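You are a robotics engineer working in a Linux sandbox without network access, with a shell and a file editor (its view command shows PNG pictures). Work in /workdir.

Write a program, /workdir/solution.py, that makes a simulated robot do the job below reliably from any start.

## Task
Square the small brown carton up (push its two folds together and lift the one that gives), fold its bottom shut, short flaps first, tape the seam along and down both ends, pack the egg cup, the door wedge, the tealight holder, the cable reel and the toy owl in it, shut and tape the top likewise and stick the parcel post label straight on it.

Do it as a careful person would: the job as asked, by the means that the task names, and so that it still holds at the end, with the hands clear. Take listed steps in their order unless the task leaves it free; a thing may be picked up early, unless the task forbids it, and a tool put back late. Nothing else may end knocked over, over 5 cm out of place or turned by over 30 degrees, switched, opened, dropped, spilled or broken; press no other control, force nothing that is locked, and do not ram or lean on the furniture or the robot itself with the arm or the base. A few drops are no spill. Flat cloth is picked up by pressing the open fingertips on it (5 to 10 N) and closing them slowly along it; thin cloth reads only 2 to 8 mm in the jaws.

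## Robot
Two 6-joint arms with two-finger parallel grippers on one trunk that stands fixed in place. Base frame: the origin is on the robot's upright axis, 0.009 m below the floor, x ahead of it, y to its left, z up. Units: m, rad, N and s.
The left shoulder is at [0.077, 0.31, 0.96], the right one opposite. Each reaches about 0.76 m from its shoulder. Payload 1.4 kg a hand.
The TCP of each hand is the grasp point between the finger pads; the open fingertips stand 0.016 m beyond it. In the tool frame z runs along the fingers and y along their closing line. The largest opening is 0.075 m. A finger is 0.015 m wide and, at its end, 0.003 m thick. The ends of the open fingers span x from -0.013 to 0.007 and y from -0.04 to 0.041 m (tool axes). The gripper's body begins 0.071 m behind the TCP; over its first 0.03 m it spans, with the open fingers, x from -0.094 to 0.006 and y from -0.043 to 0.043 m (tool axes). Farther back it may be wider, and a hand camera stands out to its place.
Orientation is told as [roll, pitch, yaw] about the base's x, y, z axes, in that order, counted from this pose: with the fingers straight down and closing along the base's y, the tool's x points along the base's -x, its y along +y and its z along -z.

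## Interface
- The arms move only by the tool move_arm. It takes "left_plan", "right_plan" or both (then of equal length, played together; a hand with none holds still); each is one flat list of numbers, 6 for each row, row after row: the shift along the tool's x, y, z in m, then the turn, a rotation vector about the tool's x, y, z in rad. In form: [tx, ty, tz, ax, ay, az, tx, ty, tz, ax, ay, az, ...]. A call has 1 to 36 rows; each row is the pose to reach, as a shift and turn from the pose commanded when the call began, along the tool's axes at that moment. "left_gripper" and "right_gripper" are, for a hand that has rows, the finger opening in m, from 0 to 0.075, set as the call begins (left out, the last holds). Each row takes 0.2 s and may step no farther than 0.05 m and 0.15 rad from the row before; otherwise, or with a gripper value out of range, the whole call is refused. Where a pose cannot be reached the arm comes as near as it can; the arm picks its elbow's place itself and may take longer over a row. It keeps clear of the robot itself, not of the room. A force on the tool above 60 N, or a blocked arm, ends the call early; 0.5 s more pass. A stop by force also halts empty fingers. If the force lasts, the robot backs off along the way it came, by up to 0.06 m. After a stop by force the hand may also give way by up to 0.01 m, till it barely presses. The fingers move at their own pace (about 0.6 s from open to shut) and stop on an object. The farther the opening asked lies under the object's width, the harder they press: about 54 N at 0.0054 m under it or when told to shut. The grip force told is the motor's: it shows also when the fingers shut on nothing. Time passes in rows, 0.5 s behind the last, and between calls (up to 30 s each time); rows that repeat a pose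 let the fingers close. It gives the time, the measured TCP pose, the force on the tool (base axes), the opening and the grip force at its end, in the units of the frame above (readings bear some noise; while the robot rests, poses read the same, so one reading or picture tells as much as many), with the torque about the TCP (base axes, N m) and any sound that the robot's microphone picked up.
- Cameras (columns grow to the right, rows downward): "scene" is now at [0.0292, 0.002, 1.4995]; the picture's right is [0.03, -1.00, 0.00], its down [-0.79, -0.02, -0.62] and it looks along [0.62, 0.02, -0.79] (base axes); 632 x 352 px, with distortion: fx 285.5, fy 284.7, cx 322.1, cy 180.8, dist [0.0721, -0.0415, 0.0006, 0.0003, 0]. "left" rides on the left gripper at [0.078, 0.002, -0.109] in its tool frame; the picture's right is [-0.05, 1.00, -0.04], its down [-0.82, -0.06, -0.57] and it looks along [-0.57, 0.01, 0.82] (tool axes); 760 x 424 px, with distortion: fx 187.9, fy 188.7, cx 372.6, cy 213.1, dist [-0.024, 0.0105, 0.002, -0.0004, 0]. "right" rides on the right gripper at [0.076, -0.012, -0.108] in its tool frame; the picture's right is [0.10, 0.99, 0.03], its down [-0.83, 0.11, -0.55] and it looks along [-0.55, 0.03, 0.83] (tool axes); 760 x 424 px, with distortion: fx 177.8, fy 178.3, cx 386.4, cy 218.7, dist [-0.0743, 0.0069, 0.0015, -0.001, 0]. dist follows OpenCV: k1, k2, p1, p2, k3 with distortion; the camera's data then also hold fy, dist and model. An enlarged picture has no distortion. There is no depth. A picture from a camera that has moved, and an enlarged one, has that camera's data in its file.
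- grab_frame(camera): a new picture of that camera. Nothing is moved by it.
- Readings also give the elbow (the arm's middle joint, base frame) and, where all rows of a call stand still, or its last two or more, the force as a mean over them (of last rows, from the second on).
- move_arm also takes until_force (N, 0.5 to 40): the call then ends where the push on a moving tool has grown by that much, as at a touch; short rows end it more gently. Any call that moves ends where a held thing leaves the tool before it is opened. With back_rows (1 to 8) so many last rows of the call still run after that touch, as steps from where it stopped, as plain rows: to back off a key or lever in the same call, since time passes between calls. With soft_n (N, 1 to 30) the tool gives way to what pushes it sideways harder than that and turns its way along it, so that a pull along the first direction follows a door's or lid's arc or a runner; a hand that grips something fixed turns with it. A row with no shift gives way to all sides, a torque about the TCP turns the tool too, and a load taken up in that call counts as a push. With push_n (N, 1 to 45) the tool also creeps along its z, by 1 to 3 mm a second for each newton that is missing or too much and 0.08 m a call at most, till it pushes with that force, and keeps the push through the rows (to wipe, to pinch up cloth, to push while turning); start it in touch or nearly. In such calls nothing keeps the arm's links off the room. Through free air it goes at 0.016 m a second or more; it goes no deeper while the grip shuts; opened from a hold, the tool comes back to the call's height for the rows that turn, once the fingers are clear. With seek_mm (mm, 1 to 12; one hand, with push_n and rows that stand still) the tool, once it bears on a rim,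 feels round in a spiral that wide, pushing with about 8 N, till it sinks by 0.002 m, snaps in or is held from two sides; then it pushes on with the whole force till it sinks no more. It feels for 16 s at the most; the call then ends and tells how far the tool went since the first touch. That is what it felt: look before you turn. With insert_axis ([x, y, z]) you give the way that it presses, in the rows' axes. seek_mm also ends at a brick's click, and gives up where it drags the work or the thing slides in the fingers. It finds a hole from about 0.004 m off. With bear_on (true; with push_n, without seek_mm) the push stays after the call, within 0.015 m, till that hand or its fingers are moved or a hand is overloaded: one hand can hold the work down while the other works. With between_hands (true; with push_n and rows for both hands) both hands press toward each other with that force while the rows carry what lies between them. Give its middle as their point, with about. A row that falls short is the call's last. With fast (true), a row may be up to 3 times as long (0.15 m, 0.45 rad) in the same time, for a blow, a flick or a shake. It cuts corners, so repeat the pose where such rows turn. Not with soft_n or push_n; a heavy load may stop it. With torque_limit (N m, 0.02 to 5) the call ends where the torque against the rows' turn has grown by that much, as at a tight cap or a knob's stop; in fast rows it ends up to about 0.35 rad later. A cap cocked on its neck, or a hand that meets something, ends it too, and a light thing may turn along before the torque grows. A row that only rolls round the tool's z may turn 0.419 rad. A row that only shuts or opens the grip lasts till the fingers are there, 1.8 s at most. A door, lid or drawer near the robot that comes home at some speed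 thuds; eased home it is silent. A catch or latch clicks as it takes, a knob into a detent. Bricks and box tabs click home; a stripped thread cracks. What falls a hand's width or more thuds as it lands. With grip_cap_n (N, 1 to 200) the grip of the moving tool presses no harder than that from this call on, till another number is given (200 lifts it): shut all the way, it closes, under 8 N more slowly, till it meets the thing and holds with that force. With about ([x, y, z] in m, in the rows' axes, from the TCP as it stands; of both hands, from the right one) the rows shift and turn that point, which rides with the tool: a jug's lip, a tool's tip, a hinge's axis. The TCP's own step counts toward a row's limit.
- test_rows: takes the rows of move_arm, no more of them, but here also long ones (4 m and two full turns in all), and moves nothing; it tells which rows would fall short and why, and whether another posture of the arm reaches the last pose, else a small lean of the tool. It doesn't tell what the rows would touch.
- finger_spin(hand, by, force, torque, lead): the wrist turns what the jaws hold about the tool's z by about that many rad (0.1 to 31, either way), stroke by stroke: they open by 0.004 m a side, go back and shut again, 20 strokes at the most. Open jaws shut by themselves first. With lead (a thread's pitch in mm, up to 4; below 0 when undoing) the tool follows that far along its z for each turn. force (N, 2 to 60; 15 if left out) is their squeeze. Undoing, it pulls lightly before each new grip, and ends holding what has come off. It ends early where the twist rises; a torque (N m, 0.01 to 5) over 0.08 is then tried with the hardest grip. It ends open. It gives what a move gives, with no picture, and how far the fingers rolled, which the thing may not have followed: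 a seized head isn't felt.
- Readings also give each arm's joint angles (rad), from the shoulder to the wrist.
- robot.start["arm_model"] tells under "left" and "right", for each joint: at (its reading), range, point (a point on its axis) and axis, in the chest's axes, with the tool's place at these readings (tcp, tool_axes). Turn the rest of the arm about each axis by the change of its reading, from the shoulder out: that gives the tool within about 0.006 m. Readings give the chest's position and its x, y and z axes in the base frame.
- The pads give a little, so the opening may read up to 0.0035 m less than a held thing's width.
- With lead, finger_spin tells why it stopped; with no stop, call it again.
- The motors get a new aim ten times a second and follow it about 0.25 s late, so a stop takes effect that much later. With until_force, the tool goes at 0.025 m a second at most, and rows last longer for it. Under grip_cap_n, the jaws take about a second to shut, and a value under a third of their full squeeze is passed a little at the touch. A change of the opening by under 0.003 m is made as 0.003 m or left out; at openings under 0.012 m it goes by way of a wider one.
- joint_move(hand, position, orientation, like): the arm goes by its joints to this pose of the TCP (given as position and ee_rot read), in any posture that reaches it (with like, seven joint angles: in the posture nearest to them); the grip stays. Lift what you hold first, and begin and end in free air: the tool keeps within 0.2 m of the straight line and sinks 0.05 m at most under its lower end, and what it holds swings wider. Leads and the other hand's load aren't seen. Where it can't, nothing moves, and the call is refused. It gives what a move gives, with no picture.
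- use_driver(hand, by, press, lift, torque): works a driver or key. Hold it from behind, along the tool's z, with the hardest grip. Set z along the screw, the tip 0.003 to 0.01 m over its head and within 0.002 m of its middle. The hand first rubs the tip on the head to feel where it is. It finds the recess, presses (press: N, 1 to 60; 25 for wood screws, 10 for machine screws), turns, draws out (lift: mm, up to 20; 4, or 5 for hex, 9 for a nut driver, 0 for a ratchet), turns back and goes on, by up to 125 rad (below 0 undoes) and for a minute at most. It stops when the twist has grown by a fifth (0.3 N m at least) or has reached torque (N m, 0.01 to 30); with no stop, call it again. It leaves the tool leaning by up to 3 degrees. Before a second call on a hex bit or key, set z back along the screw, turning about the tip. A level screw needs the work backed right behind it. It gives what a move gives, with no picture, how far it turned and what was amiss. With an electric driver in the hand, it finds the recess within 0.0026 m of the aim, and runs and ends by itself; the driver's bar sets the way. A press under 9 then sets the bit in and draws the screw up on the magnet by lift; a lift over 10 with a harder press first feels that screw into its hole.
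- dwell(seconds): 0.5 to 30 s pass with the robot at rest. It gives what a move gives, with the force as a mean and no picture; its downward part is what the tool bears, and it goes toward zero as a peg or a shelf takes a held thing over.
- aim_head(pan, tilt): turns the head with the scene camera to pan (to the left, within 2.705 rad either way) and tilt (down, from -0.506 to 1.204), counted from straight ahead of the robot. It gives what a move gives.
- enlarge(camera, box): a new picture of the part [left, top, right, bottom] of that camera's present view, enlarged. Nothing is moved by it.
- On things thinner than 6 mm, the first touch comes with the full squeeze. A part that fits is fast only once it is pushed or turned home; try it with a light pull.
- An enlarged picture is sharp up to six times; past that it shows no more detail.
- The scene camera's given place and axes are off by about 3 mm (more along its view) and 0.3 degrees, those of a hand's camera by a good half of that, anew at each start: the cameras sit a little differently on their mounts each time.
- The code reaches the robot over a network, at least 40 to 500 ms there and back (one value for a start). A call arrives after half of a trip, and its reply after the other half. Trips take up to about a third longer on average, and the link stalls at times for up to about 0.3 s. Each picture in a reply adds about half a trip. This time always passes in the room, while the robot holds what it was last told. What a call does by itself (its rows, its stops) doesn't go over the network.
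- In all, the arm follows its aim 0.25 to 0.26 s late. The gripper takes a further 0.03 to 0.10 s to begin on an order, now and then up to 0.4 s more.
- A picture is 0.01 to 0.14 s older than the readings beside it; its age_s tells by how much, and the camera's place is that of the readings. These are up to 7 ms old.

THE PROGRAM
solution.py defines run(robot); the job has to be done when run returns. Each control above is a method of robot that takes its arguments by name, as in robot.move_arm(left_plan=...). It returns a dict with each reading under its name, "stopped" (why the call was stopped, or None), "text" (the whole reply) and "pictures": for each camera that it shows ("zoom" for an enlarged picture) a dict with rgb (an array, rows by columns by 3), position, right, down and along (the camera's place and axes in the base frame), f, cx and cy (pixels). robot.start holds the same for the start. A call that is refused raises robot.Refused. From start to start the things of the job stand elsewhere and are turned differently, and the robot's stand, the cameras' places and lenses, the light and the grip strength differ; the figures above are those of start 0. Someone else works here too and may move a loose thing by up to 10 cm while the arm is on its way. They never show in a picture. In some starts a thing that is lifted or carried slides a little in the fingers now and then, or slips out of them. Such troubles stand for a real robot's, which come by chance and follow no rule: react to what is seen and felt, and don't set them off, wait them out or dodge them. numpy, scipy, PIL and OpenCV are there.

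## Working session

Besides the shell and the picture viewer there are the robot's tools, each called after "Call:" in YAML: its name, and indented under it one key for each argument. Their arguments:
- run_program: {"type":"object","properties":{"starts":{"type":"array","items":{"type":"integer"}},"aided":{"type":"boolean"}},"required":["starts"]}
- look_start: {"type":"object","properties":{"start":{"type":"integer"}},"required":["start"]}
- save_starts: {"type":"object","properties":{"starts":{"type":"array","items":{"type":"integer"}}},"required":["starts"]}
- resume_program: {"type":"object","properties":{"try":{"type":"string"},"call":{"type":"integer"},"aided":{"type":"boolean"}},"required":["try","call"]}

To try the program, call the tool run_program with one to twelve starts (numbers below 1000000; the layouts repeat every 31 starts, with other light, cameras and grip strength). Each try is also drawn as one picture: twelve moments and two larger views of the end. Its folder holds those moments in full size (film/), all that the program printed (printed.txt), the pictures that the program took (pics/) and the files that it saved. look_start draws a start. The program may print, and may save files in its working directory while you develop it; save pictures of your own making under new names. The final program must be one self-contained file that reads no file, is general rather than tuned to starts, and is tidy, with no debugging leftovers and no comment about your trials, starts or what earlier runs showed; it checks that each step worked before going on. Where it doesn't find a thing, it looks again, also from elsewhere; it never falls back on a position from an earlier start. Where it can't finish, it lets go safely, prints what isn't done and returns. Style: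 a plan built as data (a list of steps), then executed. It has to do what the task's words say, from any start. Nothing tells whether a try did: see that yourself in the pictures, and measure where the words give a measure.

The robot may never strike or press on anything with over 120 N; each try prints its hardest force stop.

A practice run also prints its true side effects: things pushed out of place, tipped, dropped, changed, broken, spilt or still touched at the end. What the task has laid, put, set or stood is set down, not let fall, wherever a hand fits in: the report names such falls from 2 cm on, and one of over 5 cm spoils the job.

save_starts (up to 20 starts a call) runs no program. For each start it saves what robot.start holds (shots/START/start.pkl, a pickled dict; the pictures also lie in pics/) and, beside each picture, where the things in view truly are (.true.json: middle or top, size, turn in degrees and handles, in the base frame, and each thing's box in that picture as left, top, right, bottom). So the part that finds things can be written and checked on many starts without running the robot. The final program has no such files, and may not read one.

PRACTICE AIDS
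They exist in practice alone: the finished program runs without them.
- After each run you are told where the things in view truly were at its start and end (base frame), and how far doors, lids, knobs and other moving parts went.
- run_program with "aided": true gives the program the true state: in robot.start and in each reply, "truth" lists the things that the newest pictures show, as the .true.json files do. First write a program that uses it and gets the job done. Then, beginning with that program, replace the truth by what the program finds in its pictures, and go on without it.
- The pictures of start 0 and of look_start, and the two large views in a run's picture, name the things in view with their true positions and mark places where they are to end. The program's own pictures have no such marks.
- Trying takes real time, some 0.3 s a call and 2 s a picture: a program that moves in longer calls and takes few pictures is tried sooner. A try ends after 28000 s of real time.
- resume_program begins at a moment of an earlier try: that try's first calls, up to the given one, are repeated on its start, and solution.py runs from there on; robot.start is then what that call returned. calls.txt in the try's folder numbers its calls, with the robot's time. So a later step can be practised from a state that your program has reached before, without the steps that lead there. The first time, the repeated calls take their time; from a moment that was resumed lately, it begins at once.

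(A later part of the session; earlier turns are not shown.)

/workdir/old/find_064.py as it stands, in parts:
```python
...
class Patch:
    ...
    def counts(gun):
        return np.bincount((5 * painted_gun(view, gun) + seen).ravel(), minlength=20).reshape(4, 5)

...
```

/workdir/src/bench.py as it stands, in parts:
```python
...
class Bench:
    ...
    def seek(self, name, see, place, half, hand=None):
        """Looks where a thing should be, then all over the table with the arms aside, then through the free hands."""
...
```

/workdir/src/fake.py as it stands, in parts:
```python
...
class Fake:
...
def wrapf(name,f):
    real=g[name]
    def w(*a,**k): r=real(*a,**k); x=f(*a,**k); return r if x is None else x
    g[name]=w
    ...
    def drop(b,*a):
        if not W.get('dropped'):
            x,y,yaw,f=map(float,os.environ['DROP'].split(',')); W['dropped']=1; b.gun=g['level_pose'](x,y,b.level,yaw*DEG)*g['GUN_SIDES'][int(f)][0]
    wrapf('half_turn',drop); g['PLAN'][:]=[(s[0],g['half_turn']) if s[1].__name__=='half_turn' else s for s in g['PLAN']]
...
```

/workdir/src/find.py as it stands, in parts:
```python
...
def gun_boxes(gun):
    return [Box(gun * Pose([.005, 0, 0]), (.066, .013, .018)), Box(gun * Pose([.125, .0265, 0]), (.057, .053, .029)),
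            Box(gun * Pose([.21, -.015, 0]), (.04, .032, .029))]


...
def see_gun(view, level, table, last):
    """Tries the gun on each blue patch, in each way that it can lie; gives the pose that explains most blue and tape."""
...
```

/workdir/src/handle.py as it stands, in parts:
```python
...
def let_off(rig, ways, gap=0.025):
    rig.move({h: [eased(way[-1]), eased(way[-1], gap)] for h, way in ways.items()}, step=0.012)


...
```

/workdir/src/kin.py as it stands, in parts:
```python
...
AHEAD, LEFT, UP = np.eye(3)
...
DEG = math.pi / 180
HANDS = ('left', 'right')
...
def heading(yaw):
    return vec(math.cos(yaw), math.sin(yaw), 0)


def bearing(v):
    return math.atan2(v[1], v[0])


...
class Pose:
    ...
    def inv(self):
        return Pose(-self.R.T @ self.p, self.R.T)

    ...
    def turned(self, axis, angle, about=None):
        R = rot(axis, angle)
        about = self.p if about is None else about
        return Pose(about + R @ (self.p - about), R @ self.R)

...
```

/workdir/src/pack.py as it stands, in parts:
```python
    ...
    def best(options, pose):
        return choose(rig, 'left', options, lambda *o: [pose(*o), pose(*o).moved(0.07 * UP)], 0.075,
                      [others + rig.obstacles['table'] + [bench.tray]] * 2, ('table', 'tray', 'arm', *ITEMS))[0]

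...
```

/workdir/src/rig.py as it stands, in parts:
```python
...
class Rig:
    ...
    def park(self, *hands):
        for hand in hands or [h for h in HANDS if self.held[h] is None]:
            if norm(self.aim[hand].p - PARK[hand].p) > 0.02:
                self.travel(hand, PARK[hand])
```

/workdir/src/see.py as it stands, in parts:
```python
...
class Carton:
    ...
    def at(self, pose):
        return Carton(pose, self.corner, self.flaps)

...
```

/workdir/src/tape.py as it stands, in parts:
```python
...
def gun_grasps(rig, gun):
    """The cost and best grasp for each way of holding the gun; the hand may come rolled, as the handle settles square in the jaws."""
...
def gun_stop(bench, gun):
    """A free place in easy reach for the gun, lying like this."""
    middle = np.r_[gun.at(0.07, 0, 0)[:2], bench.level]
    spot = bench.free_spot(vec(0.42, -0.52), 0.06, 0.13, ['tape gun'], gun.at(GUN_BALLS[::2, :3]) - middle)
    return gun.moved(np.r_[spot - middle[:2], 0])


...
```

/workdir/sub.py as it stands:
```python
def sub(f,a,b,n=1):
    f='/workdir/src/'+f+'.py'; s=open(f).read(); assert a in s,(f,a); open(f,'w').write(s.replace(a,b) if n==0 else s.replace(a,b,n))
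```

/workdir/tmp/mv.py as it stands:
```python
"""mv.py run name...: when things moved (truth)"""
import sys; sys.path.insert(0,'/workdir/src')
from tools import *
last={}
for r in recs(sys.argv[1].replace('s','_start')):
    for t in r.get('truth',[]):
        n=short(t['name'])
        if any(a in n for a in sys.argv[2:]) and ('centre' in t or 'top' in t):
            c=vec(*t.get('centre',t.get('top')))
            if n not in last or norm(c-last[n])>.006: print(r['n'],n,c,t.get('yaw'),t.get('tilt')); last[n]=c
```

View /workdir/tmp/a.png

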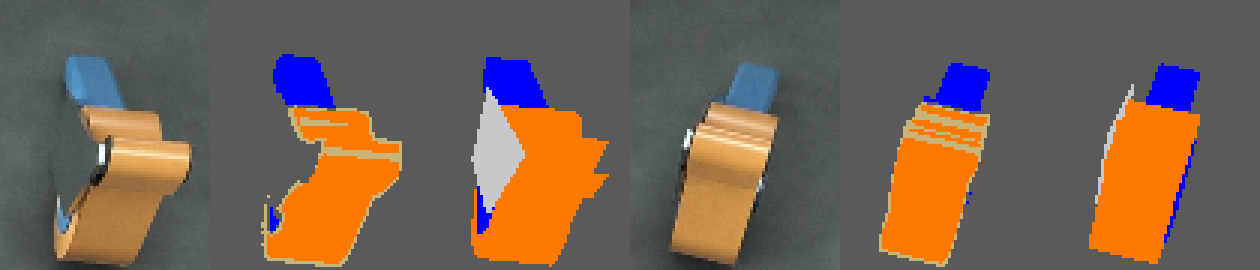

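```bash
cd /workdir && sed -n '63,78p;102,106p' src/dev.py | cut -c1-250; cat > tmp/e.py <<'E'
from sub import sub
sub('find', "0.05 * counts[2:, 1:].sum() + 10)", "0.03 * counts[2:, 1:].sum() + 10)")
sub('find', "def see_gun(view, level, table, last):", "def see_gun(view, level, table, last, least):")
sub('find', "any(share > 1 for", "any(share > least for")
sub('find', "    return gun if share > 1 else None", "    return gun if share > least else None")
sub('bench', '''        place = self.gun.at(0.07, 0, 0) if self.gun else self.table.at(0.25, 0.3, 0)
        self.gun = self.seek('tape gun', lambda view: see_gun(view, self.level, *self.rig.obstacles['table'], self.gun), place, 0.35, hand)
''', '''        def see(view):
            return see_gun(view, self.level, *self.rig.obstacles['table'], self.gun, 1 - 0.1 * self.attempt)

        self.gun = self.seek('tape gun', see, self.gun.at(0.07, 0, 0) if self.gun else self.table.at(0.25, 0.3, 0), 0.35, hand)
''')
E
PYTHONPATH=. python3 tmp/e.py && ./mk FAILS=12 && sed -n '339,346p' runs/065_start5/calls.txt | cut -c1-100; CL=2.2 LIM=20 ./dry 5 2
```

```text
def restore(run, n):
    d = glob.glob('/workdir/runs/%s*' % run if 'start' not in run else '/workdir/runs/' + run)[0]
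    k = max(k for k in (int(f.split('ck_')[1][:-4]) for f in glob.glob(d + '/ck_*')) if k <= n)
    state = _live(pickle.load(open(d + '/ck_%d.pkl' % k, 'rb'))); g = getattr(state, 'rig', state)
    with open(d + '/rec.pkl', 'rb') as f:
        while g.n < n:
            r = pickle.load(f)
            if r['n'] <= k: continue
            g.n = r['n']
            if 'left_position' in r: g.now = r
            for t in r.get('truth', []): g.T[_short(t['name'])] = dict(t, n=g.n)
            for h in HANDS:
                if h + '_plan' in r['args']:
                    w = r['args'][h + '_plan'][-6:]; g.aim[h] = Aim(g.pose(h))
                    g.sent[h] = g.reading(h) if r['stopped'] or 'out of reach' in r['text'] else Pose(*r['sent'][h]) * Pose(w[:3], rotv(w[3:]))
    return state
def dev_begin(b,plan):
    b.index=b.fails=0
    if RESUME:
        robot=b.rig.robot; b=restore(*RESUME); b.rig.robot=robot; del plan[:b.index]; b.index-=1; b.fails=0; b.rig.__dict__.setdefault('random',np.random.default_rng(0)); b.__dict__.setdefault('lane',0.0)
    return b
339 1098.8 s move_arm
340 1105.5 s move_arm
341 1111.0 s move_arm
342 1111.2 s enlarge
343 1118.0 s move_arm
344 1122.7 s move_arm
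345 1122.9 s enlarge
346 1123.2 s enlarge
5
2 sim 2168 s, cpu 58 s 
  turn the carton over: XXXXX the right arm finds no free way call 263
```

```bash
cd /workdir && sed -i "s/\[int(f)\]\[0\]/[int(f)]/" src/fake.py && ./mk FAILS=4 RESUME=065_start5:344 STOP=12 && DROP=.76,-.58,155,3 CL=0 LIM=20 ./dry 5; grep '^choose\|XXXX' tmp/fake5/log.txt | cut -c1-200; grep -v '^     \|^#' tmp/fake2/log.txt | sed -n '/turn the carton over attempt 0/,/attempt 1/p' | cut -c1-150
```

```text
5 sim 1227 s, cpu 1 s 
  lay_strip l [10, 45] 0.27
choose lay_strip l [10, 45] 0.27 
===== turn the carton over attempt 0 call 252 t 949.2 cpu 19
steer 3.3 l 0,0,0,0,0,0 r 1,1,1,1,1,0
>> (1, [array([0., 0., 0.]), array([-0.,  0.,  0.])]) [-0.  -8.5 -0. ] [-0.   8.5  0. ] [0.43, -0.085, 0.739] -68.0 0 bbf:0? btf:0? bw:178? fbf:0? ftf
>> (2, [array([-0.,  0., -0.]), array([0., 0., 0.])]) [-0.  -8.5 -0. ] [-0.   8.5  0. ] [0.43, -0.085, 0.739] -68.0 0 bbf:0? btf:0? bw:178? fbf:0? ftf
>> (3, [array([-0., -0., -0.]), array([-0.,  0., -0.])]) [-0.  -8.5 -0. ] [-0.   8.5  0. ] [0.43, -0.085, 0.739] -68.0 0 bbf:0? btf:0? bw:178? fbf:0? 
>> (4, [array([-0.,  0.,  0.]), array([-0.,  0.,  0.])]) [-0.  -8.5 -0. ] [-0.   8.5  0. ] [0.43, -0.085, 0.739] -68.0 0 bbf:0? btf:0? bw:178? fbf:0? 
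>> (5, [array([ 0.,  0., -0.]), array([-0., -0.,  0.])]) [-0.  -8.5 -0. ] [-0.   8.5  0. ] [0.43, -0.085, 0.739] -68.0 0 bbf:0? btf:0? bw:178? fbf:0? 
choose lead right [25, 80, 20, 1] 0.53
XXXXX the right arm finds no free way call 263
>>  [-0.  0.  0.] [-0. -0.  0.] [0.43, -0.085, 0.739] -68.0 0 bbf:0? btf:0? bw:178? fbf:0? ftf:0? lbf:0? ltf:0? lw:2?
===== turn the carton over attempt 1 call 264 t 988.0 cpu 29
```

```bash
cd /workdir && cat > tmp/e.py <<'E'
from sub import sub
sub('handle', '''for h in HANDS]))  # DEV
    let_off(rig, ways)
''', '''for h in HANDS]))  # DEV
    let_off(rig, ways)
    rig.park()
''')
sub('fake', "    wrapf('half_turn',drop)", "    wrapf('lay_gun_ready',lambda b:None); _l=g['lay_gun_ready']; g['lay_gun_ready']=lambda b:(drop(b) if b.index>9 else 0,_l(b))\n    wrapf('half_turn',drop)")
E
PYTHONPATH=. python3 tmp/e.py; ./mk FAILS=4 RESUME=065_start5:344 STOP=12 && for d in .76,-.58,155,3 .78,-.5,180,0 .78,-.5,-160,1 .76,-.6,170,2; do DROP=$d CL=0 LIM=20 ./dry 5; done
```

```text
5 sim 0 s, cpu 2 s 
  tape the bottom seam: AttributeError: 'float' object has no attribute 'p'
5 sim 0 s, cpu 2 s 
  tape the bottom seam: AttributeError: 'float' object has no attribute 'p'
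5 sim 0 s, cpu 2 s 
  tape the bottom seam: AttributeError: 'float' object has no attribute 'p'
5 sim 0 s, cpu 2 s 
  tape the bottom seam: AttributeError: 'float' object has no attribute 'p'
```

```bash
cd /workdir && cat > tmp/e.py <<'E'
from sub import sub
sub('tape', '''    back = -heading(bearing(gun.R[:, 0]))

    def poses(stop, tilt, roll, side):''', '''    back = -heading(bearing(gun.R[:, 0]))
    stops = {turn: gun_stop(bench, gun.turned(UP, turn * DEG)) for turn in range(-75, 76, 25)}
    costs = {turn: gun_grasps(rig, stop)[0].min() + abs(turn) / 50 for turn, stop in stops.items()}

    def poses(turn, tilt, roll, side):''')
sub('tape', "        end = stop * gun.inv() * start", "        end = stops[turn] * gun.inv() * start")
sub('tape', '''    options = {}
    for turn in range(-75, 76, 25):
        stop = gun_stop(bench, gun.turned(UP, turn * DEG))
        cost = gun_grasps(rig, stop)[0].min() + abs(turn) / 50
        options.update({(stop, tilt, roll, side): cost + abs(tilt) / 100 + abs(roll) / 25
                        for tilt in range(-15, 80, 15) for roll in range(-30, 31, 15) for side in (1, -1)})
''', '''    options = {(turn, tilt, roll, side): cost + abs(tilt) / 100 + abs(roll) / 25
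               for turn, cost in costs.items() for tilt in range(-15, 80, 15) for roll in range(-30, 31, 15) for side in (1, -1)}
''')
sub('tape', "    bench.gun, rig.obstacles['tape gun'] = best[0], gun_boxes(best[0])\n", "    bench.gun = stops[best[0]]\n    rig.obstacles['tape gun'] = gun_boxes(bench.gun)\n")
E
PYTHONPATH=. python3 tmp/e.py; ./mk FAILS=4 RESUME=065_start5:344 STOP=12 && for d in .76,-.58,155,3 .78,-.5,180,0 .78,-.5,-160,1 .76,-.6,170,2; do DROP=$d CL=0 LIM=20 ./dry 5; done
```

```text
5 sim 1282 s, cpu 3 s 
  drag_gun r [-25, 30, 0, -1] 2.04 [0. 0. 0. 0. 0.] 
  move_gun 1 [0.50 -0.50 0.77 82.0] [-15. 24. 1.] [-15.0, 0.0, 1.0] 1.60 [1.2 4.6 0. ] 
  lay_strip l [10, 45] 0.27
5 sim 1276 s, cpu 3 s 
  drag_gun r [0, 15, 0, -1] 1.02 [0. 0. 0. 0. 0.] 
  move_gun 1 [0.50 -0.50 0.77 82.0] [-15. 8. 1.] [-15.0, 0.0, 1.0] 1.22 [0.8 4.2 0. ] 
  lay_strip l [10, 45] 0.27
5 sim 1315 s, cpu 22 s 
  drag_gun r [0, 30, -15, -1] 1.58 [0. 0.1 0. 0. 0. ] 
  move_gun 15 [0.54 -0.58 0.76 | 0.0 4.0 -60.0] [-25. 180. 1.] [-25.0, 180.0, 1.0] 0.11 [ 0.6 1302.1 11.9] 
  move_gun 1 [0.50 -0.50 0.77 82.0] [-15. 112. 1.] [-15.0, 68.0, 1.0] 8.92 [ 5.2 11.9 0. ] 
  lay_strip l [10, 45] 0.27
5 sim 1286 s, cpu 14 s 
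  drag_gun r [50, 30, 0, -1] 2.35 [0. 0. 0. 0. 0.] 
  move_gun 1 [0.50 -0.50 0.77 82.0] [ -5. -32. 1.] [-5.0, 0.0, 1.0] 5.31 [5.8 8.3 0. ] 
  lay_strip l [10, 45] 0.27
```

Call:
resume_program:
  try: "065_start5"
  call: 344
  aided: true

```text
start 5: the program ran to its end; ended at 1335 s after 82 calls; force stops 0; side effects: none; picture: runs/066_start5/film.png
truly, at the start (base frame, m): small brown carton middle [0.487, -0.073, 0.747], turned -75.0 degrees; egg cup middle [0.559, 0.182, 0.769], turned -156.0 degrees; small brown carton inside top [0.444, -0.084, 0.824], turned -75.0 degrees; door wedge middle [0.62, 0.311, 0.766], turned 145.0 degrees; tealight holder middle [0.576, 0.246, 0.764], turned 179.0 degrees; cable reel middle [0.67, 0.229, 0.762], turned 19.0 degrees; toy owl middle [0.653, 0.153, 0.769], turned -177.0 degrees; parcel post label middle [0.736, 0.014, 0.821], turned -95.0 degrees; small brown carton left bottom flap middle [0.396, -0.061, 0.754], turned to 0.0 degrees (shut 90.0, open 0.0); small brown carton front bottom flap middle [0.401, -0.096, 0.747], turned to 0.0 degrees (shut 90.0, open 0.0); small brown carton left wall middle [0.478, -0.039, 0.754], turned to 2.0 degrees (shut 90.0, open 0.0); small brown carton back bottom flap middle [0.441, -0.241, 0.756], turned to 0.0 degrees (shut 90.0, open 0.0); small brown carton back wall middle [0.527, -0.217, 0.756], turned to 178.0 degrees (shut 90.0, open 0.0); small brown carton left top flap middle [0.559, -0.016, 0.754], turned to 0.0 degrees (shut 90.0, open 0.0); small brown carton front top flap middle [0.573, -0.049, 0.747], turned to 0.0 degrees (shut 90.0, open 0.0); small brown carton back top flap middle [0.612, -0.194, 0.756], turned to 0.0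 degrees (shut 90.0, open 0.0)
truly, at the end (base frame, m): small brown carton middle [0.538, -0.161, 0.872], turned 94.0 degrees; egg cup middle [0.561, 0.193, 0.769], turned -155.0 degrees; small brown carton inside top [0.461, -0.167, 0.916], turned 94.0 degrees; door wedge middle [0.621, 0.313, 0.766], turned 145.0 degrees; tealight holder middle [0.577, 0.248, 0.764], turned 178.0 degrees; cable reel middle [0.67, 0.23, 0.762], turned 19.0 degrees; toy owl middle [0.653, 0.154, 0.769], turned -177.0 degrees; parcel post label middle [0.736, 0.014, 0.821], turned -95.0 degrees
truly, parts that move: small brown carton left bottom flap turns from 90 (shut) to 0 (open) degrees: 0 at the start, -0.1 to 159.7 on the way, 97.2 at the end; small brown carton front bottom flap turns from 90 (shut) to 0 (open) degrees: 0 at the start, -3.4 to 90.5 on the way, 90.5 at the end; small brown carton left wall turns from 90 (shut) to 0 (open) degrees: 2 at the start, 2 to 135 on the way, 87.6 at the end; small brown carton back bottom flap turns from 90 (shut) to 0 (open) degrees: 0 at the start, -15.3 to 90.5 on the way, 90.4 at the end; small brown carton back wall turns from 90 (shut) to 0 (open) degrees: 178 at the start, 45 to 178 on the way, 92.4 at the end; small brown carton left top flap turns from 90 (shut) to 0 (open) degrees: 0 at the start, 0 to 2.9 on the way, 1.2 at the end; small brown carton front top flap turns from 90 (shut) to 0 (open) degrees: 0 at the start, -0.8 to 2.3 on the way, 0.4 at the end; small brown carton back top flap turns from 90 (shut) to 0 (open) degrees: 0 at the start, -0.4 to 1.9 on the way, 0.8 at the end
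tape the bottom seam from the other end: the tape gun is not to be seen
```

```bash
cd /workdir && ./lg 066_start5 150 | grep -v '^carton\|^ true\|^steer' | head -64; python3 tmp/mv.py 066s5 gun | head -30 | cut -d' ' -f1,5- | tr '\n' ';'
```

```text
runs/066_start5
===== tape the bottom seam from the other end attempt 0 call 344 t 1122.7 cpu 1
gun [0.817 -0.578 0.776 -161.7] 0.00 [0, 0]
gun [0.817 -0.578 0.776 -161.7] 0.00 [0, 0]
gun [0.758 -0.579 0.778 | -90.0 22.0 -25.0] 0.91 [251, 254]
gun [0.658 0.589 0.776 -159.0] 0.00 [0, 0]
gun None 0.00 []
XXXXX the tape gun is not to be seen call 355
>> [1.8 0 -3.7] [-0.4 -0.3 2.1] [0.537, -0.161, 0.872] 94.0 90
===== tape the bottom seam from the other end attempt 1 call 357 t 1157.5 cpu 5
gun [0.817 -0.578 0.776 -161.7] 0.00 [0, 0]
gun [0.817 -0.578 0.776 -161.7] 0.00 [0, 0]
gun [0.758 -0.579 0.778 | -90.0 22.0 -24.8] 0.92 [251, 259]
gun [0.760 -0.579 0.778 | -90.0 22.0 -24.4] 1.14 [200, 1771]
choose drag_gun r [-25, 30, 0, -1] 2.38 [0 0.2 0.1 0.1 0.1]
gun [0.566 -0.578 0.778 | -90.0 22.0 -48.8] 1.21 [1015, 3480]
choose move_gun 1 [0.500 -0.500 0.776 82.0] [-15 24 1] [-15.0, 0.0, 1.0] 2.20 [1.7 5.2 0 ]
gun [0.566 -0.577 0.778 | -90.0 22.0 -48.8] 1.24 [920, 3581]
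gun [0.573 -0.571 0.778 | -90.0 22.0 -44.4] 1.47 [2589, 14165]
hover tape gun [5 4 0] 4.4
take right tape gun 0.021 0.023 [2 -1 6]
gun [0.494 -0.504 0.776 82.2] 1.37 [1299, 9519]
gun [0.493 -0.505 0.776 82.6] 1.37 [1283, 9449]
gun [0.498 -0.508 0.776 83.6] 1.46 [266, 12073]
hover tape gun [5 -3 0] 0.9
take right tape gun 0.021 0.023 [0 -1 3]
choose lay_strip l [10, 45] 0.39 
grasp [-1.1 0.5 -0.5] 0.002
fine [-0.3 0.4 -1.2] 0.0001
>> ('holding', ([-0.0824, -0.0082, -0.003])) [-0.3 0.2 -22.1] [-2.6 -0.4 -0.1] [0.537, -0.161, 0.872] 94.0 90
held [-111 0 0 109 0 0] 0.95
 !! heard: rip
>> [0.125 0.003 -0.027] [-0.1 -3.5 -21.7] [1.1 7.5 -2.4] [0.537, -0.161, 0.872] 94.0 90
 !! heard: rip
>> [0.126 0.005 -0.048] [-0.1 -3.5 -21.7] [0.6 7.1 -1.9] [0.537, -0.161, 0.872] 94.0 90
 !! heard: rip
>> [0.103 0.006 0.022] [-0.2 0.1 -22.3] [0.3 0.3 -1.8] [0.537, -0.161, 0.872] 94.0 90
held [-110 0 0 110 0 0] 0.92
 !! heard: rip
>> [0.097 0.000 0.005] [-0.1 -0.8 -22.4] [-0.5 0.5 -6.9] [0.537, -0.161, 0.872] 94.0 90
aside 0 lane -2
 !! heard: rip, rip, rip
>> [-0.029 0.003 0.005] [-0.1 -0.8 -22.4] [-1 0.4 -6.3] [0.537, -0.161, 0.872] 94.0 90
 !! heard: snap
>> [-0.011 0.005 0.154] [-0.3 0.2 -22.2] [-2.8 -1.1 1.4] [0.537, -0.161, 0.872] 94.0 90
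tape [0.29 0.29 0.29 0.29 0.29 0.28 0.28 0.28 0.27 0.27 0.27 0.27]
tape [0.26 0.25 0.26 0.25]
===== turn the carton over attempt 0 call 425 t 1332.2 cpu 15
362 [ 0.68  -0.54   0.795] 155.0 90;365 [ 0.505 -0.507  0.796] 131.0 91;378 [ 0.502 -0.509  0.861] 133.0 67;379 [ 0.504 -0.596  0.827] -99.0 5;380 [ 0.507 -0.601  0.785] -98.0 4;381 [ 0.505 -0.599  0.777] -98.0 1;395 [ 0.502 -0.597  0.833] -97.0 1;396 [ 0.615 -0.546  0.91 ] -118.0 49;398 [ 0.482 -0.42   1.007] 94.0 90;404 [ 0.476 -0.397  1.006] 90.0 92;405 [ 0.477 -0.397  0.987] 88.0 92;406 [ 0.471 -0.341  1.079] 86.0 92;408 [ 0.471 -0.311  1.075] 103.0 90;410 [ 0.464 -0.182  1.075] 103.0 90;411 [ 0.462 -0.255  1.189] 89.0 92;413 [ 0.613 -0.544  0.909] -119.0 49;414 [ 0.504 -0.592  0.816] -99.0 3;415 [ 0.508 -0.592  0.781] -98.0 3;417 [ 0.505 -0.592  0.774] -98.0 0;
```

```bash
cd /workdir && ./mk FAILS=14 && CL=3 LIM=20 ./dry 0 9
```

```text
0 sim 2270 s, cpu 52 s 
  gun_place r [0.5, -0.56, -98.0] 6.61 [0.5 0.5 0.4 1. ]
9 sim 2161 s, cpu 64 s 
  label plan ((4.94), 'right', (1, -20), 36, (32, 180, -1, 0))
```

Call:
run_program:
  starts: [0,9,10,16,1,3,4,6,11,12,14,25]
  aided: true

```text
start 0: the program ran to its end; ended at 2095 s after 781 calls; force stops 0; side effects: none; picture: runs/067_start0/film.png
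truly, at the start (base frame, m): small brown carton middle [0.521, -0.143, 0.751], turned -82.0 degrees; egg cup middle [0.568, 0.104, 0.775], turned 25.0 degrees; small brown carton inside top [0.477, -0.149, 0.827], turned -82.0 degrees; door wedge middle [0.442, 0.177, 0.767], turned 55.0 degrees; tealight holder middle [0.473, 0.108, 0.767], turned -14.0 degrees; cable reel middle [0.508, 0.167, 0.765], turned -167.0 degrees; toy owl middle [0.519, 0.07, 0.772], turned 157.0 degrees; parcel post label middle [0.753, -0.106, 0.824], turned -77.0 degrees; small brown carton left bottom flap middle [0.432, -0.12, 0.757], turned to 0.0 degrees (shut 90.0, open 0.0); small brown carton front bottom flap middle [0.433, -0.155, 0.751], turned to 0.0 degrees (shut 90.0, open 0.0); small brown carton back bottom flap middle [0.453, -0.303, 0.76], turned to 0.0 degrees (shut 90.0, open 0.0); small brown carton left wall middle [0.516, -0.108, 0.757], turned to 2.0 degrees (shut 90.0, open 0.0); small brown carton back wall middle [0.541, -0.291, 0.76], turned to 178.0 degrees (shut 90.0, open 0.0); small brown carton left top flap middle [0.601, -0.097, 0.757], turned to 0.0 degrees (shut 90.0, open 0.0); small brown carton front top flap middle [0.609, -0.131, 0.751], turned to 0.0 degrees (shut 90.0, open 0.0); small brown carton back top flap middle [0.629, -0.279, 0.76], turned to 0.0 degrees (shut 90.0, open 0.0)
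truly, at the end (base frame, m): small brown carton middle [0.386, -0.304, 0.801], turned 93.0 degrees; egg cup middle [0.463, -0.308, 0.775], turned 123.0 degrees; door wedge middle [0.51, -0.356, 0.771], turned -88.0 degrees; cable reel middle [0.499, -0.078, 0.761], turned 172.0 degrees; toy owl middle [0.519, 0.07, 0.772], turned 157.0 degrees; parcel post label middle [0.753, -0.106, 0.824], turned -77.0 degrees; small brown carton front top flap middle [0.386, -0.304, 0.89], turned to 0.7 degrees (shut 90.0, open 0.0); small brown carton left top flap middle [0.47, -0.414, 0.886], turned to -1.4 degrees (shut 90.0, open 0.0); small brown carton left wall middle [0.47, -0.413, 0.801], turned to 91.8 degrees (shut 90.0, open 0.0)
truly, parts that move: small brown carton left bottom flap turns from 90 (shut) to 0 (open) degrees: 0 at the start, -0.6 to 143.3 on the way, 90 at the end; small brown carton front bottom flap turns from 90 (shut) to 0 (open) degrees: 0 at the start, -3.9 to 90.5 on the way, 90.3 at the end; small brown carton back bottom flap turns from 90 (shut) to 0 (open) degrees: 0 at the start, -18.1 to 90.4 on the way, 90.3 at the end; small brown carton left wall turns from 90 (shut) to 0 (open) degrees: 2 at the start, 2 to 135 on the way, 91.8 at the end; small brown carton back wall turns from 90 (shut) to 0 (open) degrees: 178 at the start, 45 to 178 on the way, 88.2 at the end; small brown carton left top flap turns from 90 (shut) to 0 (open) degrees: 0 at the start, -1.5 to 1.1 on the way, -1.4 at the end; small brown carton front top flap turns from 90 (shut) to 0 (open) degrees: 0 at the start, -0.2 to 2.6 on the way, 0.7 at the end; small brown carton back top flap turns from 90 (shut) to 0 (open) degrees: 0 at the start, -16.9 to 2.5 on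 the way, -4.5 at the end
pack the tealight holder: the hand has caught on the carton
pack the tealight holder: the hand has caught on the carton
pack the tealight holder: the hand has caught on the carton
pack the cable reel: the carton has been moved
pack the cable reel: the carton has been moved
pack the cable reel: the carton has been moved
pack the cable reel: the carton has been moved
pack the cable reel: the carton has been moved
pack the cable reel: the carton has been moved
pack the cable reel: the carton has been moved
pack the cable reel: the carton has been moved
Not done: pack the cable reel; pack the toy owl; fold the short top flaps; fold the long top flaps; tape the top seam from one end; turn the carton end for end; tape the top seam from the other end; stick the label on; put the tape gun back.

start 9: the program ran to its end; ended at 2885 s after 967 calls; force stops 0; side effects: none; picture: runs/067_start9/film.png
truly, at the start (base frame, m): small brown carton middle [0.377, -0.269, 0.735], turned -77.0 degrees; egg cup middle [0.506, 0.015, 0.759], turned 179.0 degrees; small brown carton inside top [0.334, -0.279, 0.812], turned -77.0 degrees; door wedge middle [0.578, -0.016, 0.754], turned 75.0 degrees; tealight holder middle [0.408, -0.077, 0.753], turned -83.0 degrees; cable reel middle [0.503, -0.077, 0.75], turned -20.0 degrees; toy owl middle [0.398, -0.005, 0.756], turned 76.0 degrees; parcel post label middle [0.628, -0.236, 0.809], turned -86.0 degrees; small brown carton left bottom flap middle [0.286, -0.254, 0.742], turned to 0.0 degrees (shut 90.0, open 0.0); small brown carton front bottom flap middle [0.29, -0.289, 0.735], turned to 0.0 degrees (shut 90.0, open 0.0); small brown carton left wall middle [0.369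, -0.235, 0.742], turned to 2.0 degrees (shut 90.0, open 0.0); small brown carton back bottom flap middle [0.323, -0.435, 0.744], turned to 0.0 degrees (shut 90.0, open 0.0); small brown carton left top flap middle [0.452, -0.216, 0.742], turned to 0.0 degrees (shut 90.0, open 0.0); small brown carton front top flap middle [0.464, -0.25, 0.735], turned to 0.0 degrees (shut 90.0, open 0.0); small brown carton back wall middle [0.41, -0.416, 0.744], turned to 178.0 degrees (shut 90.0, open 0.0); small brown carton back top flap middle [0.496, -0.396, 0.744], turned to 0.0 degrees (shut 90.0, open 0.0)
truly, at the end (base frame, m): small brown carton middle [0.454, -0.269, 0.786], turned -90.0 degrees; tealight holder middle [0.411, -0.327, 0.756], turned -106.0 degrees; cable reel middle [0.396, -0.222, 0.753], turned 13.0 degrees; toy owl middle [0.339, -0.296, 0.758], turned 2.0 degrees; parcel post label middle [0.349, -0.27, 0.839], turned 0.0 degrees; small brown carton right top flap middle [0.376, -0.343, 0.833], turned to 90.0 degrees (shut 90.0, open 0.0); small brown carton right wall middle [0.377, -0.381, 0.786], turned to 88.7 degrees (shut 90.0, open 0.0); small brown carton back top flap middle [0.339, -0.271, 0.836], turned to 90.3 degrees (shut 90.0, open 0.0); small brown carton back wall middle [0.301, -0.271, 0.786], turned to 91.3 degrees (shut 90.0, open 0.0); small brown carton front top flap middle [0.416, -0.268, 0.836], turned to 90.1 degrees (shut 90.0, open 0.0)
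truly, parts that move: small brown carton left bottom flap turns from 90 (shut) to 0 (open) degrees: 0 at the start, -3 to 147 on the way, 89.7 at the end; small brown carton front bottom flap turns from 90 (shut) to 0 (open) degrees: 0 at the start, -3.4 to 90.4 on the way, 90 at the end; small brown carton left wall turns from 90 (shut) to 0 (open) degrees: 2 at the start, 2 to 135 on the way, 88.7 at the end; small brown carton back bottom flap turns from 90 (shut) to 0 (open) degrees: 0 at the start, -13.7 to 90.4 on the way, 90 at the end; small brown carton left top flap turns from 90 (shut) to 0 (open) degrees: 0 at the start, -1.6 to 140.1 on the way, 90 at the end; small brown carton front top flap turns from 90 (shut) to 0 (open) degrees: 0 at the start, -0.1 to 90.3 on the way, 90.1 at the end; small brown carton back wall turns from 90 (shut) to 0 (open) degrees: 178 at the start, 45 to 178 on the way, 91.3 at the end; small brown carton back top flap turns from 90 (shut) to 0 (open) degrees: 0 at the start, -17.9 to 90.4 on the way, 90.3 at the end
tape the bottom seam from the other end: the tape has not stuck to the end
tape the bottom seam from the other end: the tape has not stuck to the end
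tape the bottom seam from the other end: the tape has not stuck to the end
tape the bottom seam from the other end: the tape has not stuck to the end
pack the tealight holder: the move was stopped: stopped in row 4 (right hand): the held thing left the tool; the commanded pose is now the measured one
pack the tealight holder: the tealight holder has slipped out of the hand
The parcel is packed, taped and labelled.

start 10: the program ran to its end; ended at 2473 s after 820 calls; force stops 0; side effects: none; picture: runs/067_start10/film.png
truly, at the start (base frame, m): small brown carton middle [0.395, -0.265, 0.738], turned -105.0 degrees; egg cup middle [0.377, 0.096, 0.759], turned 172.0 degrees; small brown carton inside top [0.352, -0.254, 0.814], turned -105.0 degrees; door wedge middle [0.533, 0.141, 0.756], turned 92.0 degrees; tealight holder middle [0.451, 0.164, 0.755], turned -132.0 degrees; cable reel middle [0.442, 0.072, 0.752], turned 114.0 degrees; toy owl middle [0.388, 0.149, 0.76], turned -179.0 degrees; parcel post label middle [0.674, -0.197, 0.811], turned -82.0 degrees; small brown carton left bottom flap middle [0.322, -0.21, 0.744], turned to 0.0 degrees (shut 90.0, open 0.0); small brown carton front bottom flap middle [0.309, -0.243, 0.738], turned to 0.0 degrees (shut 90.0, open 0.0); small brown carton left wall middle [0.404, -0.231, 0.744], turned to 2.0 degrees (shut 90.0, open 0.0); small brown carton back bottom flap middle [0.271, -0.388, 0.747], turned to 0.0 degrees (shut 90.0, open 0.0); small brown carton back wall middle [0.357, -0.41, 0.747], turned to 178.0 degrees (shut 90.0, open 0.0); small brown carton left top flap middle [0.486, -0.253, 0.744], turned to 0.0 degrees (shut 90.0, open 0.0); small brown carton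 front top flap middle [0.481, -0.288, 0.738], turned to 0.0 degrees (shut 90.0, open 0.0); small brown carton back top flap middle [0.443, -0.433, 0.747], turned to 0.0 degrees (shut 90.0, open 0.0)
truly, at the end (base frame, m): small brown carton middle [0.467, -0.179, 0.788], turned -84.0 degrees; toy owl middle [0.356, -0.235, 0.763], turned 141.0 degrees; parcel post label middle [0.353, -0.184, 0.841], turned 6.0 degrees; small brown carton right top flap middle [0.397, -0.261, 0.835], turned to 90.0 degrees (shut 90.0, open 0.0); small brown carton right wall middle [0.401, -0.299, 0.788], turned to 89.6 degrees (shut 90.0, open 0.0); small brown carton back wall middle [0.314, -0.195, 0.788], turned to 90.4 degrees (shut 90.0, open 0.0); small brown carton back top flap middle [0.352, -0.191, 0.839], turned to 90.3 degrees (shut 90.0, open 0.0)
truly, parts that move: small brown carton left bottom flap turns from 90 (shut) to 0 (open) degrees: 0 at the start, -1 to 153.5 on the way, 89.7 at the end; small brown carton front bottom flap turns from 90 (shut) to 0 (open) degrees: 0 at the start, 0 to 90.4 on the way, 90 at the end; small brown carton left wall turns from 90 (shut) to 0 (open) degrees: 2 at the start, 2 to 135 on the way, 89.6 at the end; small brown carton back bottom flap turns from 90 (shut) to 0 (open) degrees: 0 at the start, -7.6 to 90.5 on the way, 90 at the end; small brown carton back wall turns from 90 (shut) to 0 (open) degrees: 178 at the start, 45 to 178 on the way, 90.4 at the end; small brown carton left top flap turns from 90 (shut) to 0 (open) degrees: 0 at the start, -1.1 to 136.4 on the way, 90 at the end; small brown carton front top flap turns from 90 (shut) to 0 (open) degrees: 0 at the start, -0.5 to 90.3 on the way, 90.1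 at the end; small brown carton back top flap turns from 90 (shut) to 0 (open) degrees: 0 at the start, -10.9 to 90.4 on the way, 90.3 at the end
stick the label on: the label has stayed on its feeder
stick the label on: the label has stayed on its feeder
stick the label on: the label has stayed on its feeder
stick the label on: the label has stayed on its feeder
The parcel is packed, taped and labelled.

start 16: the program ran to its end; ended at 3940 s after 1026 calls; force stops 0; side effects: order tray was pushed out of place; order label is still touched; picture: runs/067_start16/film.png
truly, at the start (base frame, m): small brown carton middle [0.506, -0.226, 0.746], turned -79.0 degrees; egg cup middle [0.499, 0.053, 0.768], turned -144.0 degrees; small brown carton inside top [0.462, -0.234, 0.823], turned -79.0 degrees; door wedge middle [0.644, 0.119, 0.765], turned -103.0 degrees; tealight holder middle [0.566, 0.048, 0.764], turned -59.0 degrees; cable reel middle [0.587, 0.128, 0.762], turned 107.0 degrees; toy owl middle [0.51, 0.131, 0.767], turned 95.0 degrees; parcel post label middle [0.722, -0.084, 0.819], turned -74.0 degrees; small brown carton left bottom flap middle [0.416, -0.207, 0.752], turned to 0.0 degrees (shut 90.0, open 0.0); small brown carton front bottom flap middle [0.419, -0.243, 0.746], turned to 0.0 degrees (shut 90.0, open 0.0); small brown carton left wall middle [0.5, -0.192, 0.752], turned to 2.0 degrees (shut 90.0, open 0.0); small brown carton back bottom flap middle [0.447, -0.39, 0.755], turned to 0.0 degrees (shut 90.0, open 0.0); small brown carton left top flap middle [0.583, -0.176, 0.752], turned to 0.0 degrees (shut 90.0, open 0.0); small brown carton back wall middle [0.534, -0.374, 0.755], turned to 178.0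 degrees (shut 90.0, open 0.0); small brown carton front top flap middle [0.594, -0.21, 0.746], turned to 0.0 degrees (shut 90.0, open 0.0); small brown carton back top flap middle [0.621, -0.357, 0.755], turned to 0.0 degrees (shut 90.0, open 0.0)
truly, at the end (base frame, m): small brown carton middle [0.521, -0.165, 0.796], turned -87.0 degrees; small brown carton inside top [0.445, -0.169, 0.752], turned -87.0 degrees; parcel post label middle [0.098, -0.524, 0.932], turned -75.0 degrees
truly, parts that move: small brown carton left bottom flap turns from 90 (shut) to 0 (open) degrees: 0 at the start, 0 to 161.8 on the way, 89.7 at the end; small brown carton front bottom flap turns from 90 (shut) to 0 (open) degrees: 0 at the start, -0.8 to 90.9 on the way, 90 at the end; small brown carton left wall turns from 90 (shut) to 0 (open) degrees: 2 at the start, 2 to 135 on the way, 89.6 at the end; small brown carton back bottom flap turns from 90 (shut) to 0 (open) degrees: 0 at the start, -16.9 to 90.9 on the way, 90 at the end; small brown carton left top flap turns from 90 (shut) to 0 (open) degrees: 0 at the start, -2.9 to 140.7 on the way, 90 at the end; small brown carton back wall turns from 90 (shut) to 0 (open) degrees: 178 at the start, 45 to 178 on the way, 90.4 at the end; small brown carton front top flap turns from 90 (shut) to 0 (open) degrees: 0 at the start, -0.8 to 90.3 on the way, 90.3 at the end; small brown carton back top flap turns from 90 (shut) to 0 (open) degrees: 0 at the start, -15.5 to 90.4 on the way, 90.3 at the end
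square the carton up: a fingertip has slipped off its fold
square the carton up: the carton is not square
square the carton up: the carton is not square
square the carton up: the carton is not square
square the carton up: the carton is not square
square the carton up: the carton is not square
pack the cable reel: the hand has caught on the carton
pack the cable reel: the hand has caught on the carton
stick the label on: the label has stayed on its feeder
stick the label on: the label is not to be seen
stick the label on: the label is not to be seen
stick the label on: the label is not to be seen
stick the label on: the label is not to be seen
stick the label on: the label is not to be seen

start 1: the program ran to its end; ended at 1573 s after 478 calls; force stops 0; side effects: order box left is still touched; order box front top is still touched; picture: runs/067_start1/film.png
truly, at the start (base frame, m): small brown carton middle [0.458, -0.255, 0.74], turned -80.0 degrees; egg cup middle [0.513, 0.153, 0.764], turned 84.0 degrees; small brown carton inside top [0.414, -0.263, 0.817], turned -80.0 degrees; door wedge middle [0.48, -0.01, 0.759], turned -159.0 degrees; tealight holder middle [0.507, 0.082, 0.758], turned -23.0 degrees; cable reel middle [0.441, 0.051, 0.755], turned 36.0 degrees; toy owl middle [0.43, 0.13, 0.763], turned 103.0 degrees; parcel post label middle [0.761, -0.164, 0.813], turned -97.0 degrees; small brown carton left bottom flap middle [0.368, -0.235, 0.746], turned to 0.0 degrees (shut 90.0, open 0.0); small brown carton front bottom flap middle [0.37, -0.27, 0.74], turned to 0.0 degrees (shut 90.0, open 0.0); small brown carton left wall middle [0.452, -0.221, 0.746], turned to 2.0 degrees (shut 90.0, open 0.0); small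 brown carton back bottom flap middle [0.396, -0.418, 0.749], turned to 0.0 degrees (shut 90.0, open 0.0); small brown carton left top flap middle [0.536, -0.206, 0.746], turned to 0.0 degrees (shut 90.0, open 0.0); small brown carton back wall middle [0.484, -0.403, 0.749], turned to 178.0 degrees (shut 90.0, open 0.0); small brown carton front top flap middle [0.545, -0.24, 0.74], turned to 0.0 degrees (shut 90.0, open 0.0); small brown carton back top flap middle [0.571, -0.388, 0.749], turned to 0.0 degrees (shut 90.0, open 0.0)
truly, at the end (base frame, m): small brown carton middle [0.106, -0.537, 0.849], turned -73.0 degrees; egg cup middle [0.513, 0.168, 0.764], turned 86.0 degrees; small brown carton inside top [0.034, -0.56, 0.802], turned -73.0 degrees; door wedge middle [0.502, 0.019, 0.759], turned -148.0 degrees; tealight holder middle [0.508, 0.096, 0.758], turned -21.0 degrees; cable reel middle [0.443, 0.064, 0.755], turned 38.0 degrees; toy owl middle [0.431, 0.142, 0.763], turned 105.0 degrees; parcel post label middle [0.761, -0.164, 0.813], turned -97.0 degrees; small brown carton front top flap middle [0.104, -0.536, 0.938], turned to -3.0 degrees (shut 90.0, open 0.0); small brown carton right top flap middle [0.06, -0.661, 0.933], turned to 10.6 degrees (shut 90.0, open 0.0); small brown carton left top flap middle [-0.003, -0.456, 0.929], turned to 3.2 degrees (shut 90.0, open 0.0); small brown carton back top flap middle [-0.044, -0.585, 0.932], turned to 0.4 degrees (shut 90.0, open 0.0); small brown carton front bottom flap middle [0.071, -0.549, 0.797], turned to 89.8 degrees (shut 90.0, open 0.0); small brown carton right wall middle [0.065, -0.669, 0.849], turned to 88.5 degrees (shut 90.0, open 0.0); small brown carton left wall middle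 [0.0, -0.455, 0.844], turned to 88.5 degrees (shut 90.0, open 0.0); small brown carton back wall middle [-0.04, -0.586, 0.843], turned to 91.5 degrees (shut 90.0, open 0.0)
truly, parts that move: small brown carton left bottom flap turns from 90 (shut) to 0 (open) degrees: 0 at the start, -0.8 to 146.9 on the way, 89.7 at the end; small brown carton front bottom flap turns from 90 (shut) to 0 (open) degrees: 0 at the start, -2.3 to 90.4 on the way, 89.8 at the end; small brown carton left wall turns from 90 (shut) to 0 (open) degrees: 2 at the start, 2 to 135 on the way, 88.5 at the end; small brown carton back bottom flap turns from 90 (shut) to 0 (open) degrees: 0 at the start, -16.2 to 90.4 on the way, 90 at the end; small brown carton left top flap turns from 90 (shut) to 0 (open) degrees: 0 at the start, -56.7 to 21.1 on the way, 3.2 at the end; small brown carton back wall turns from 90 (shut) to 0 (open) degrees: 178 at the start, 45 to 178 on the way, 91.5 at the end; small brown carton front top flap turns from 90 (shut) to 0 (open) degrees: 0 at the start, -4.9 to 4.3 on the way, -3 at the end; small brown carton back top flap turns from 90 (shut) to 0 (open) degrees: 0 at the start, 0 to 2.4 on the way, 0.4 at the end
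stand the carton bottom up: the right arm finds no free way
stand the carton bottom up: the right arm finds no free way
turn the carton over: the carton has not turned over
turn the carton over: the carton has not turned over
turn the carton over: the carton has not turned over
turn the carton over: the move was stopped: stopped in row 4 (right hand): the held thing left the tool; the commanded pose is now the measured one
turn the carton over: the carton is not to be seen
turn the carton over: the carton is not to be seen
turn the carton over: the carton is not to be seen
turn the carton over: the carton is not to be seen
Not done: turn the carton over; pack the egg cup; pack the door wedge; pack the tealight holder; pack the cable reel; pack the toy owl; fold the short top flaps; fold the long top flaps; tape the top seam from one end; turn the carton end for end; tape the top seam from the other end; stick the label on; put the tape gun back.

start 3: the program ran to its end; ended at 2477 s after 820 calls; force stops 0; side effects: none; picture: runs/067_start3/film.png
truly, at the start (base frame, m): small brown carton middle [0.396, -0.068, 0.746], turned -95.0 degrees; egg cup middle [0.378, 0.333, 0.771], turned 122.0 degrees; small brown carton inside top [0.352, -0.065, 0.823], turned -95.0 degrees; door wedge middle [0.343, 0.177, 0.764], turned 136.0 degrees; tealight holder middle [0.402, 0.225, 0.765], turned -14.0 degrees; cable reel middle [0.331, 0.258, 0.762], turned -177.0 degrees; toy owl middle [0.461, 0.284, 0.767], turned 38.0 degrees; parcel post label middle [0.613, 0.117, 0.82], turned -82.0 degrees; small brown carton left bottom flap middle [0.315, -0.026, 0.753], turned to 0.0 degrees (shut 90.0, open 0.0); small brown carton front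 bottom flap middle [0.308, -0.061, 0.746], turned to 0.0 degrees (shut 90.0, open 0.0); order tray middle [0.384, 0.242, 0.752], turned -39.0 degrees; small brown carton left wall middle [0.399, -0.033, 0.753], turned to 2.0 degrees (shut 90.0, open 0.0); small brown carton back bottom flap middle [0.295, -0.21, 0.756], turned to 0.0 degrees (shut 90.0, open 0.0); small brown carton back wall middle [0.383, -0.218, 0.756], turned to 178.0 degrees (shut 90.0, open 0.0); small brown carton left top flap middle [0.484, -0.041, 0.753], turned to 0.0 degrees (shut 90.0, open 0.0); small brown carton front top flap middle [0.485, -0.076, 0.746], turned to 0.0 degrees (shut 90.0, open 0.0)
truly, at the end (base frame, m): small brown carton middle [0.438, -0.183, 0.797], turned -87.0 degrees; toy owl middle [0.33, -0.228, 0.771], turned -163.0 degrees; parcel post label middle [0.329, -0.193, 0.85], turned -177.0 degrees; small brown carton right wall middle [0.366, -0.298, 0.797], turned to 90.5 degrees (shut 90.0, open 0.0); small brown carton right top flap middle [0.365, -0.259, 0.844], turned to 90.0 degrees (shut 90.0, open 0.0); small brown carton back wall middle [0.284, -0.189, 0.797], turned to 89.5 degrees (shut 90.0, open 0.0); small brown carton back top flap middle [0.323, -0.187, 0.848], turned to 90.3 degrees (shut 90.0, open 0.0); order tray middle [0.379, 0.252, 0.752], turned -37.0 degrees
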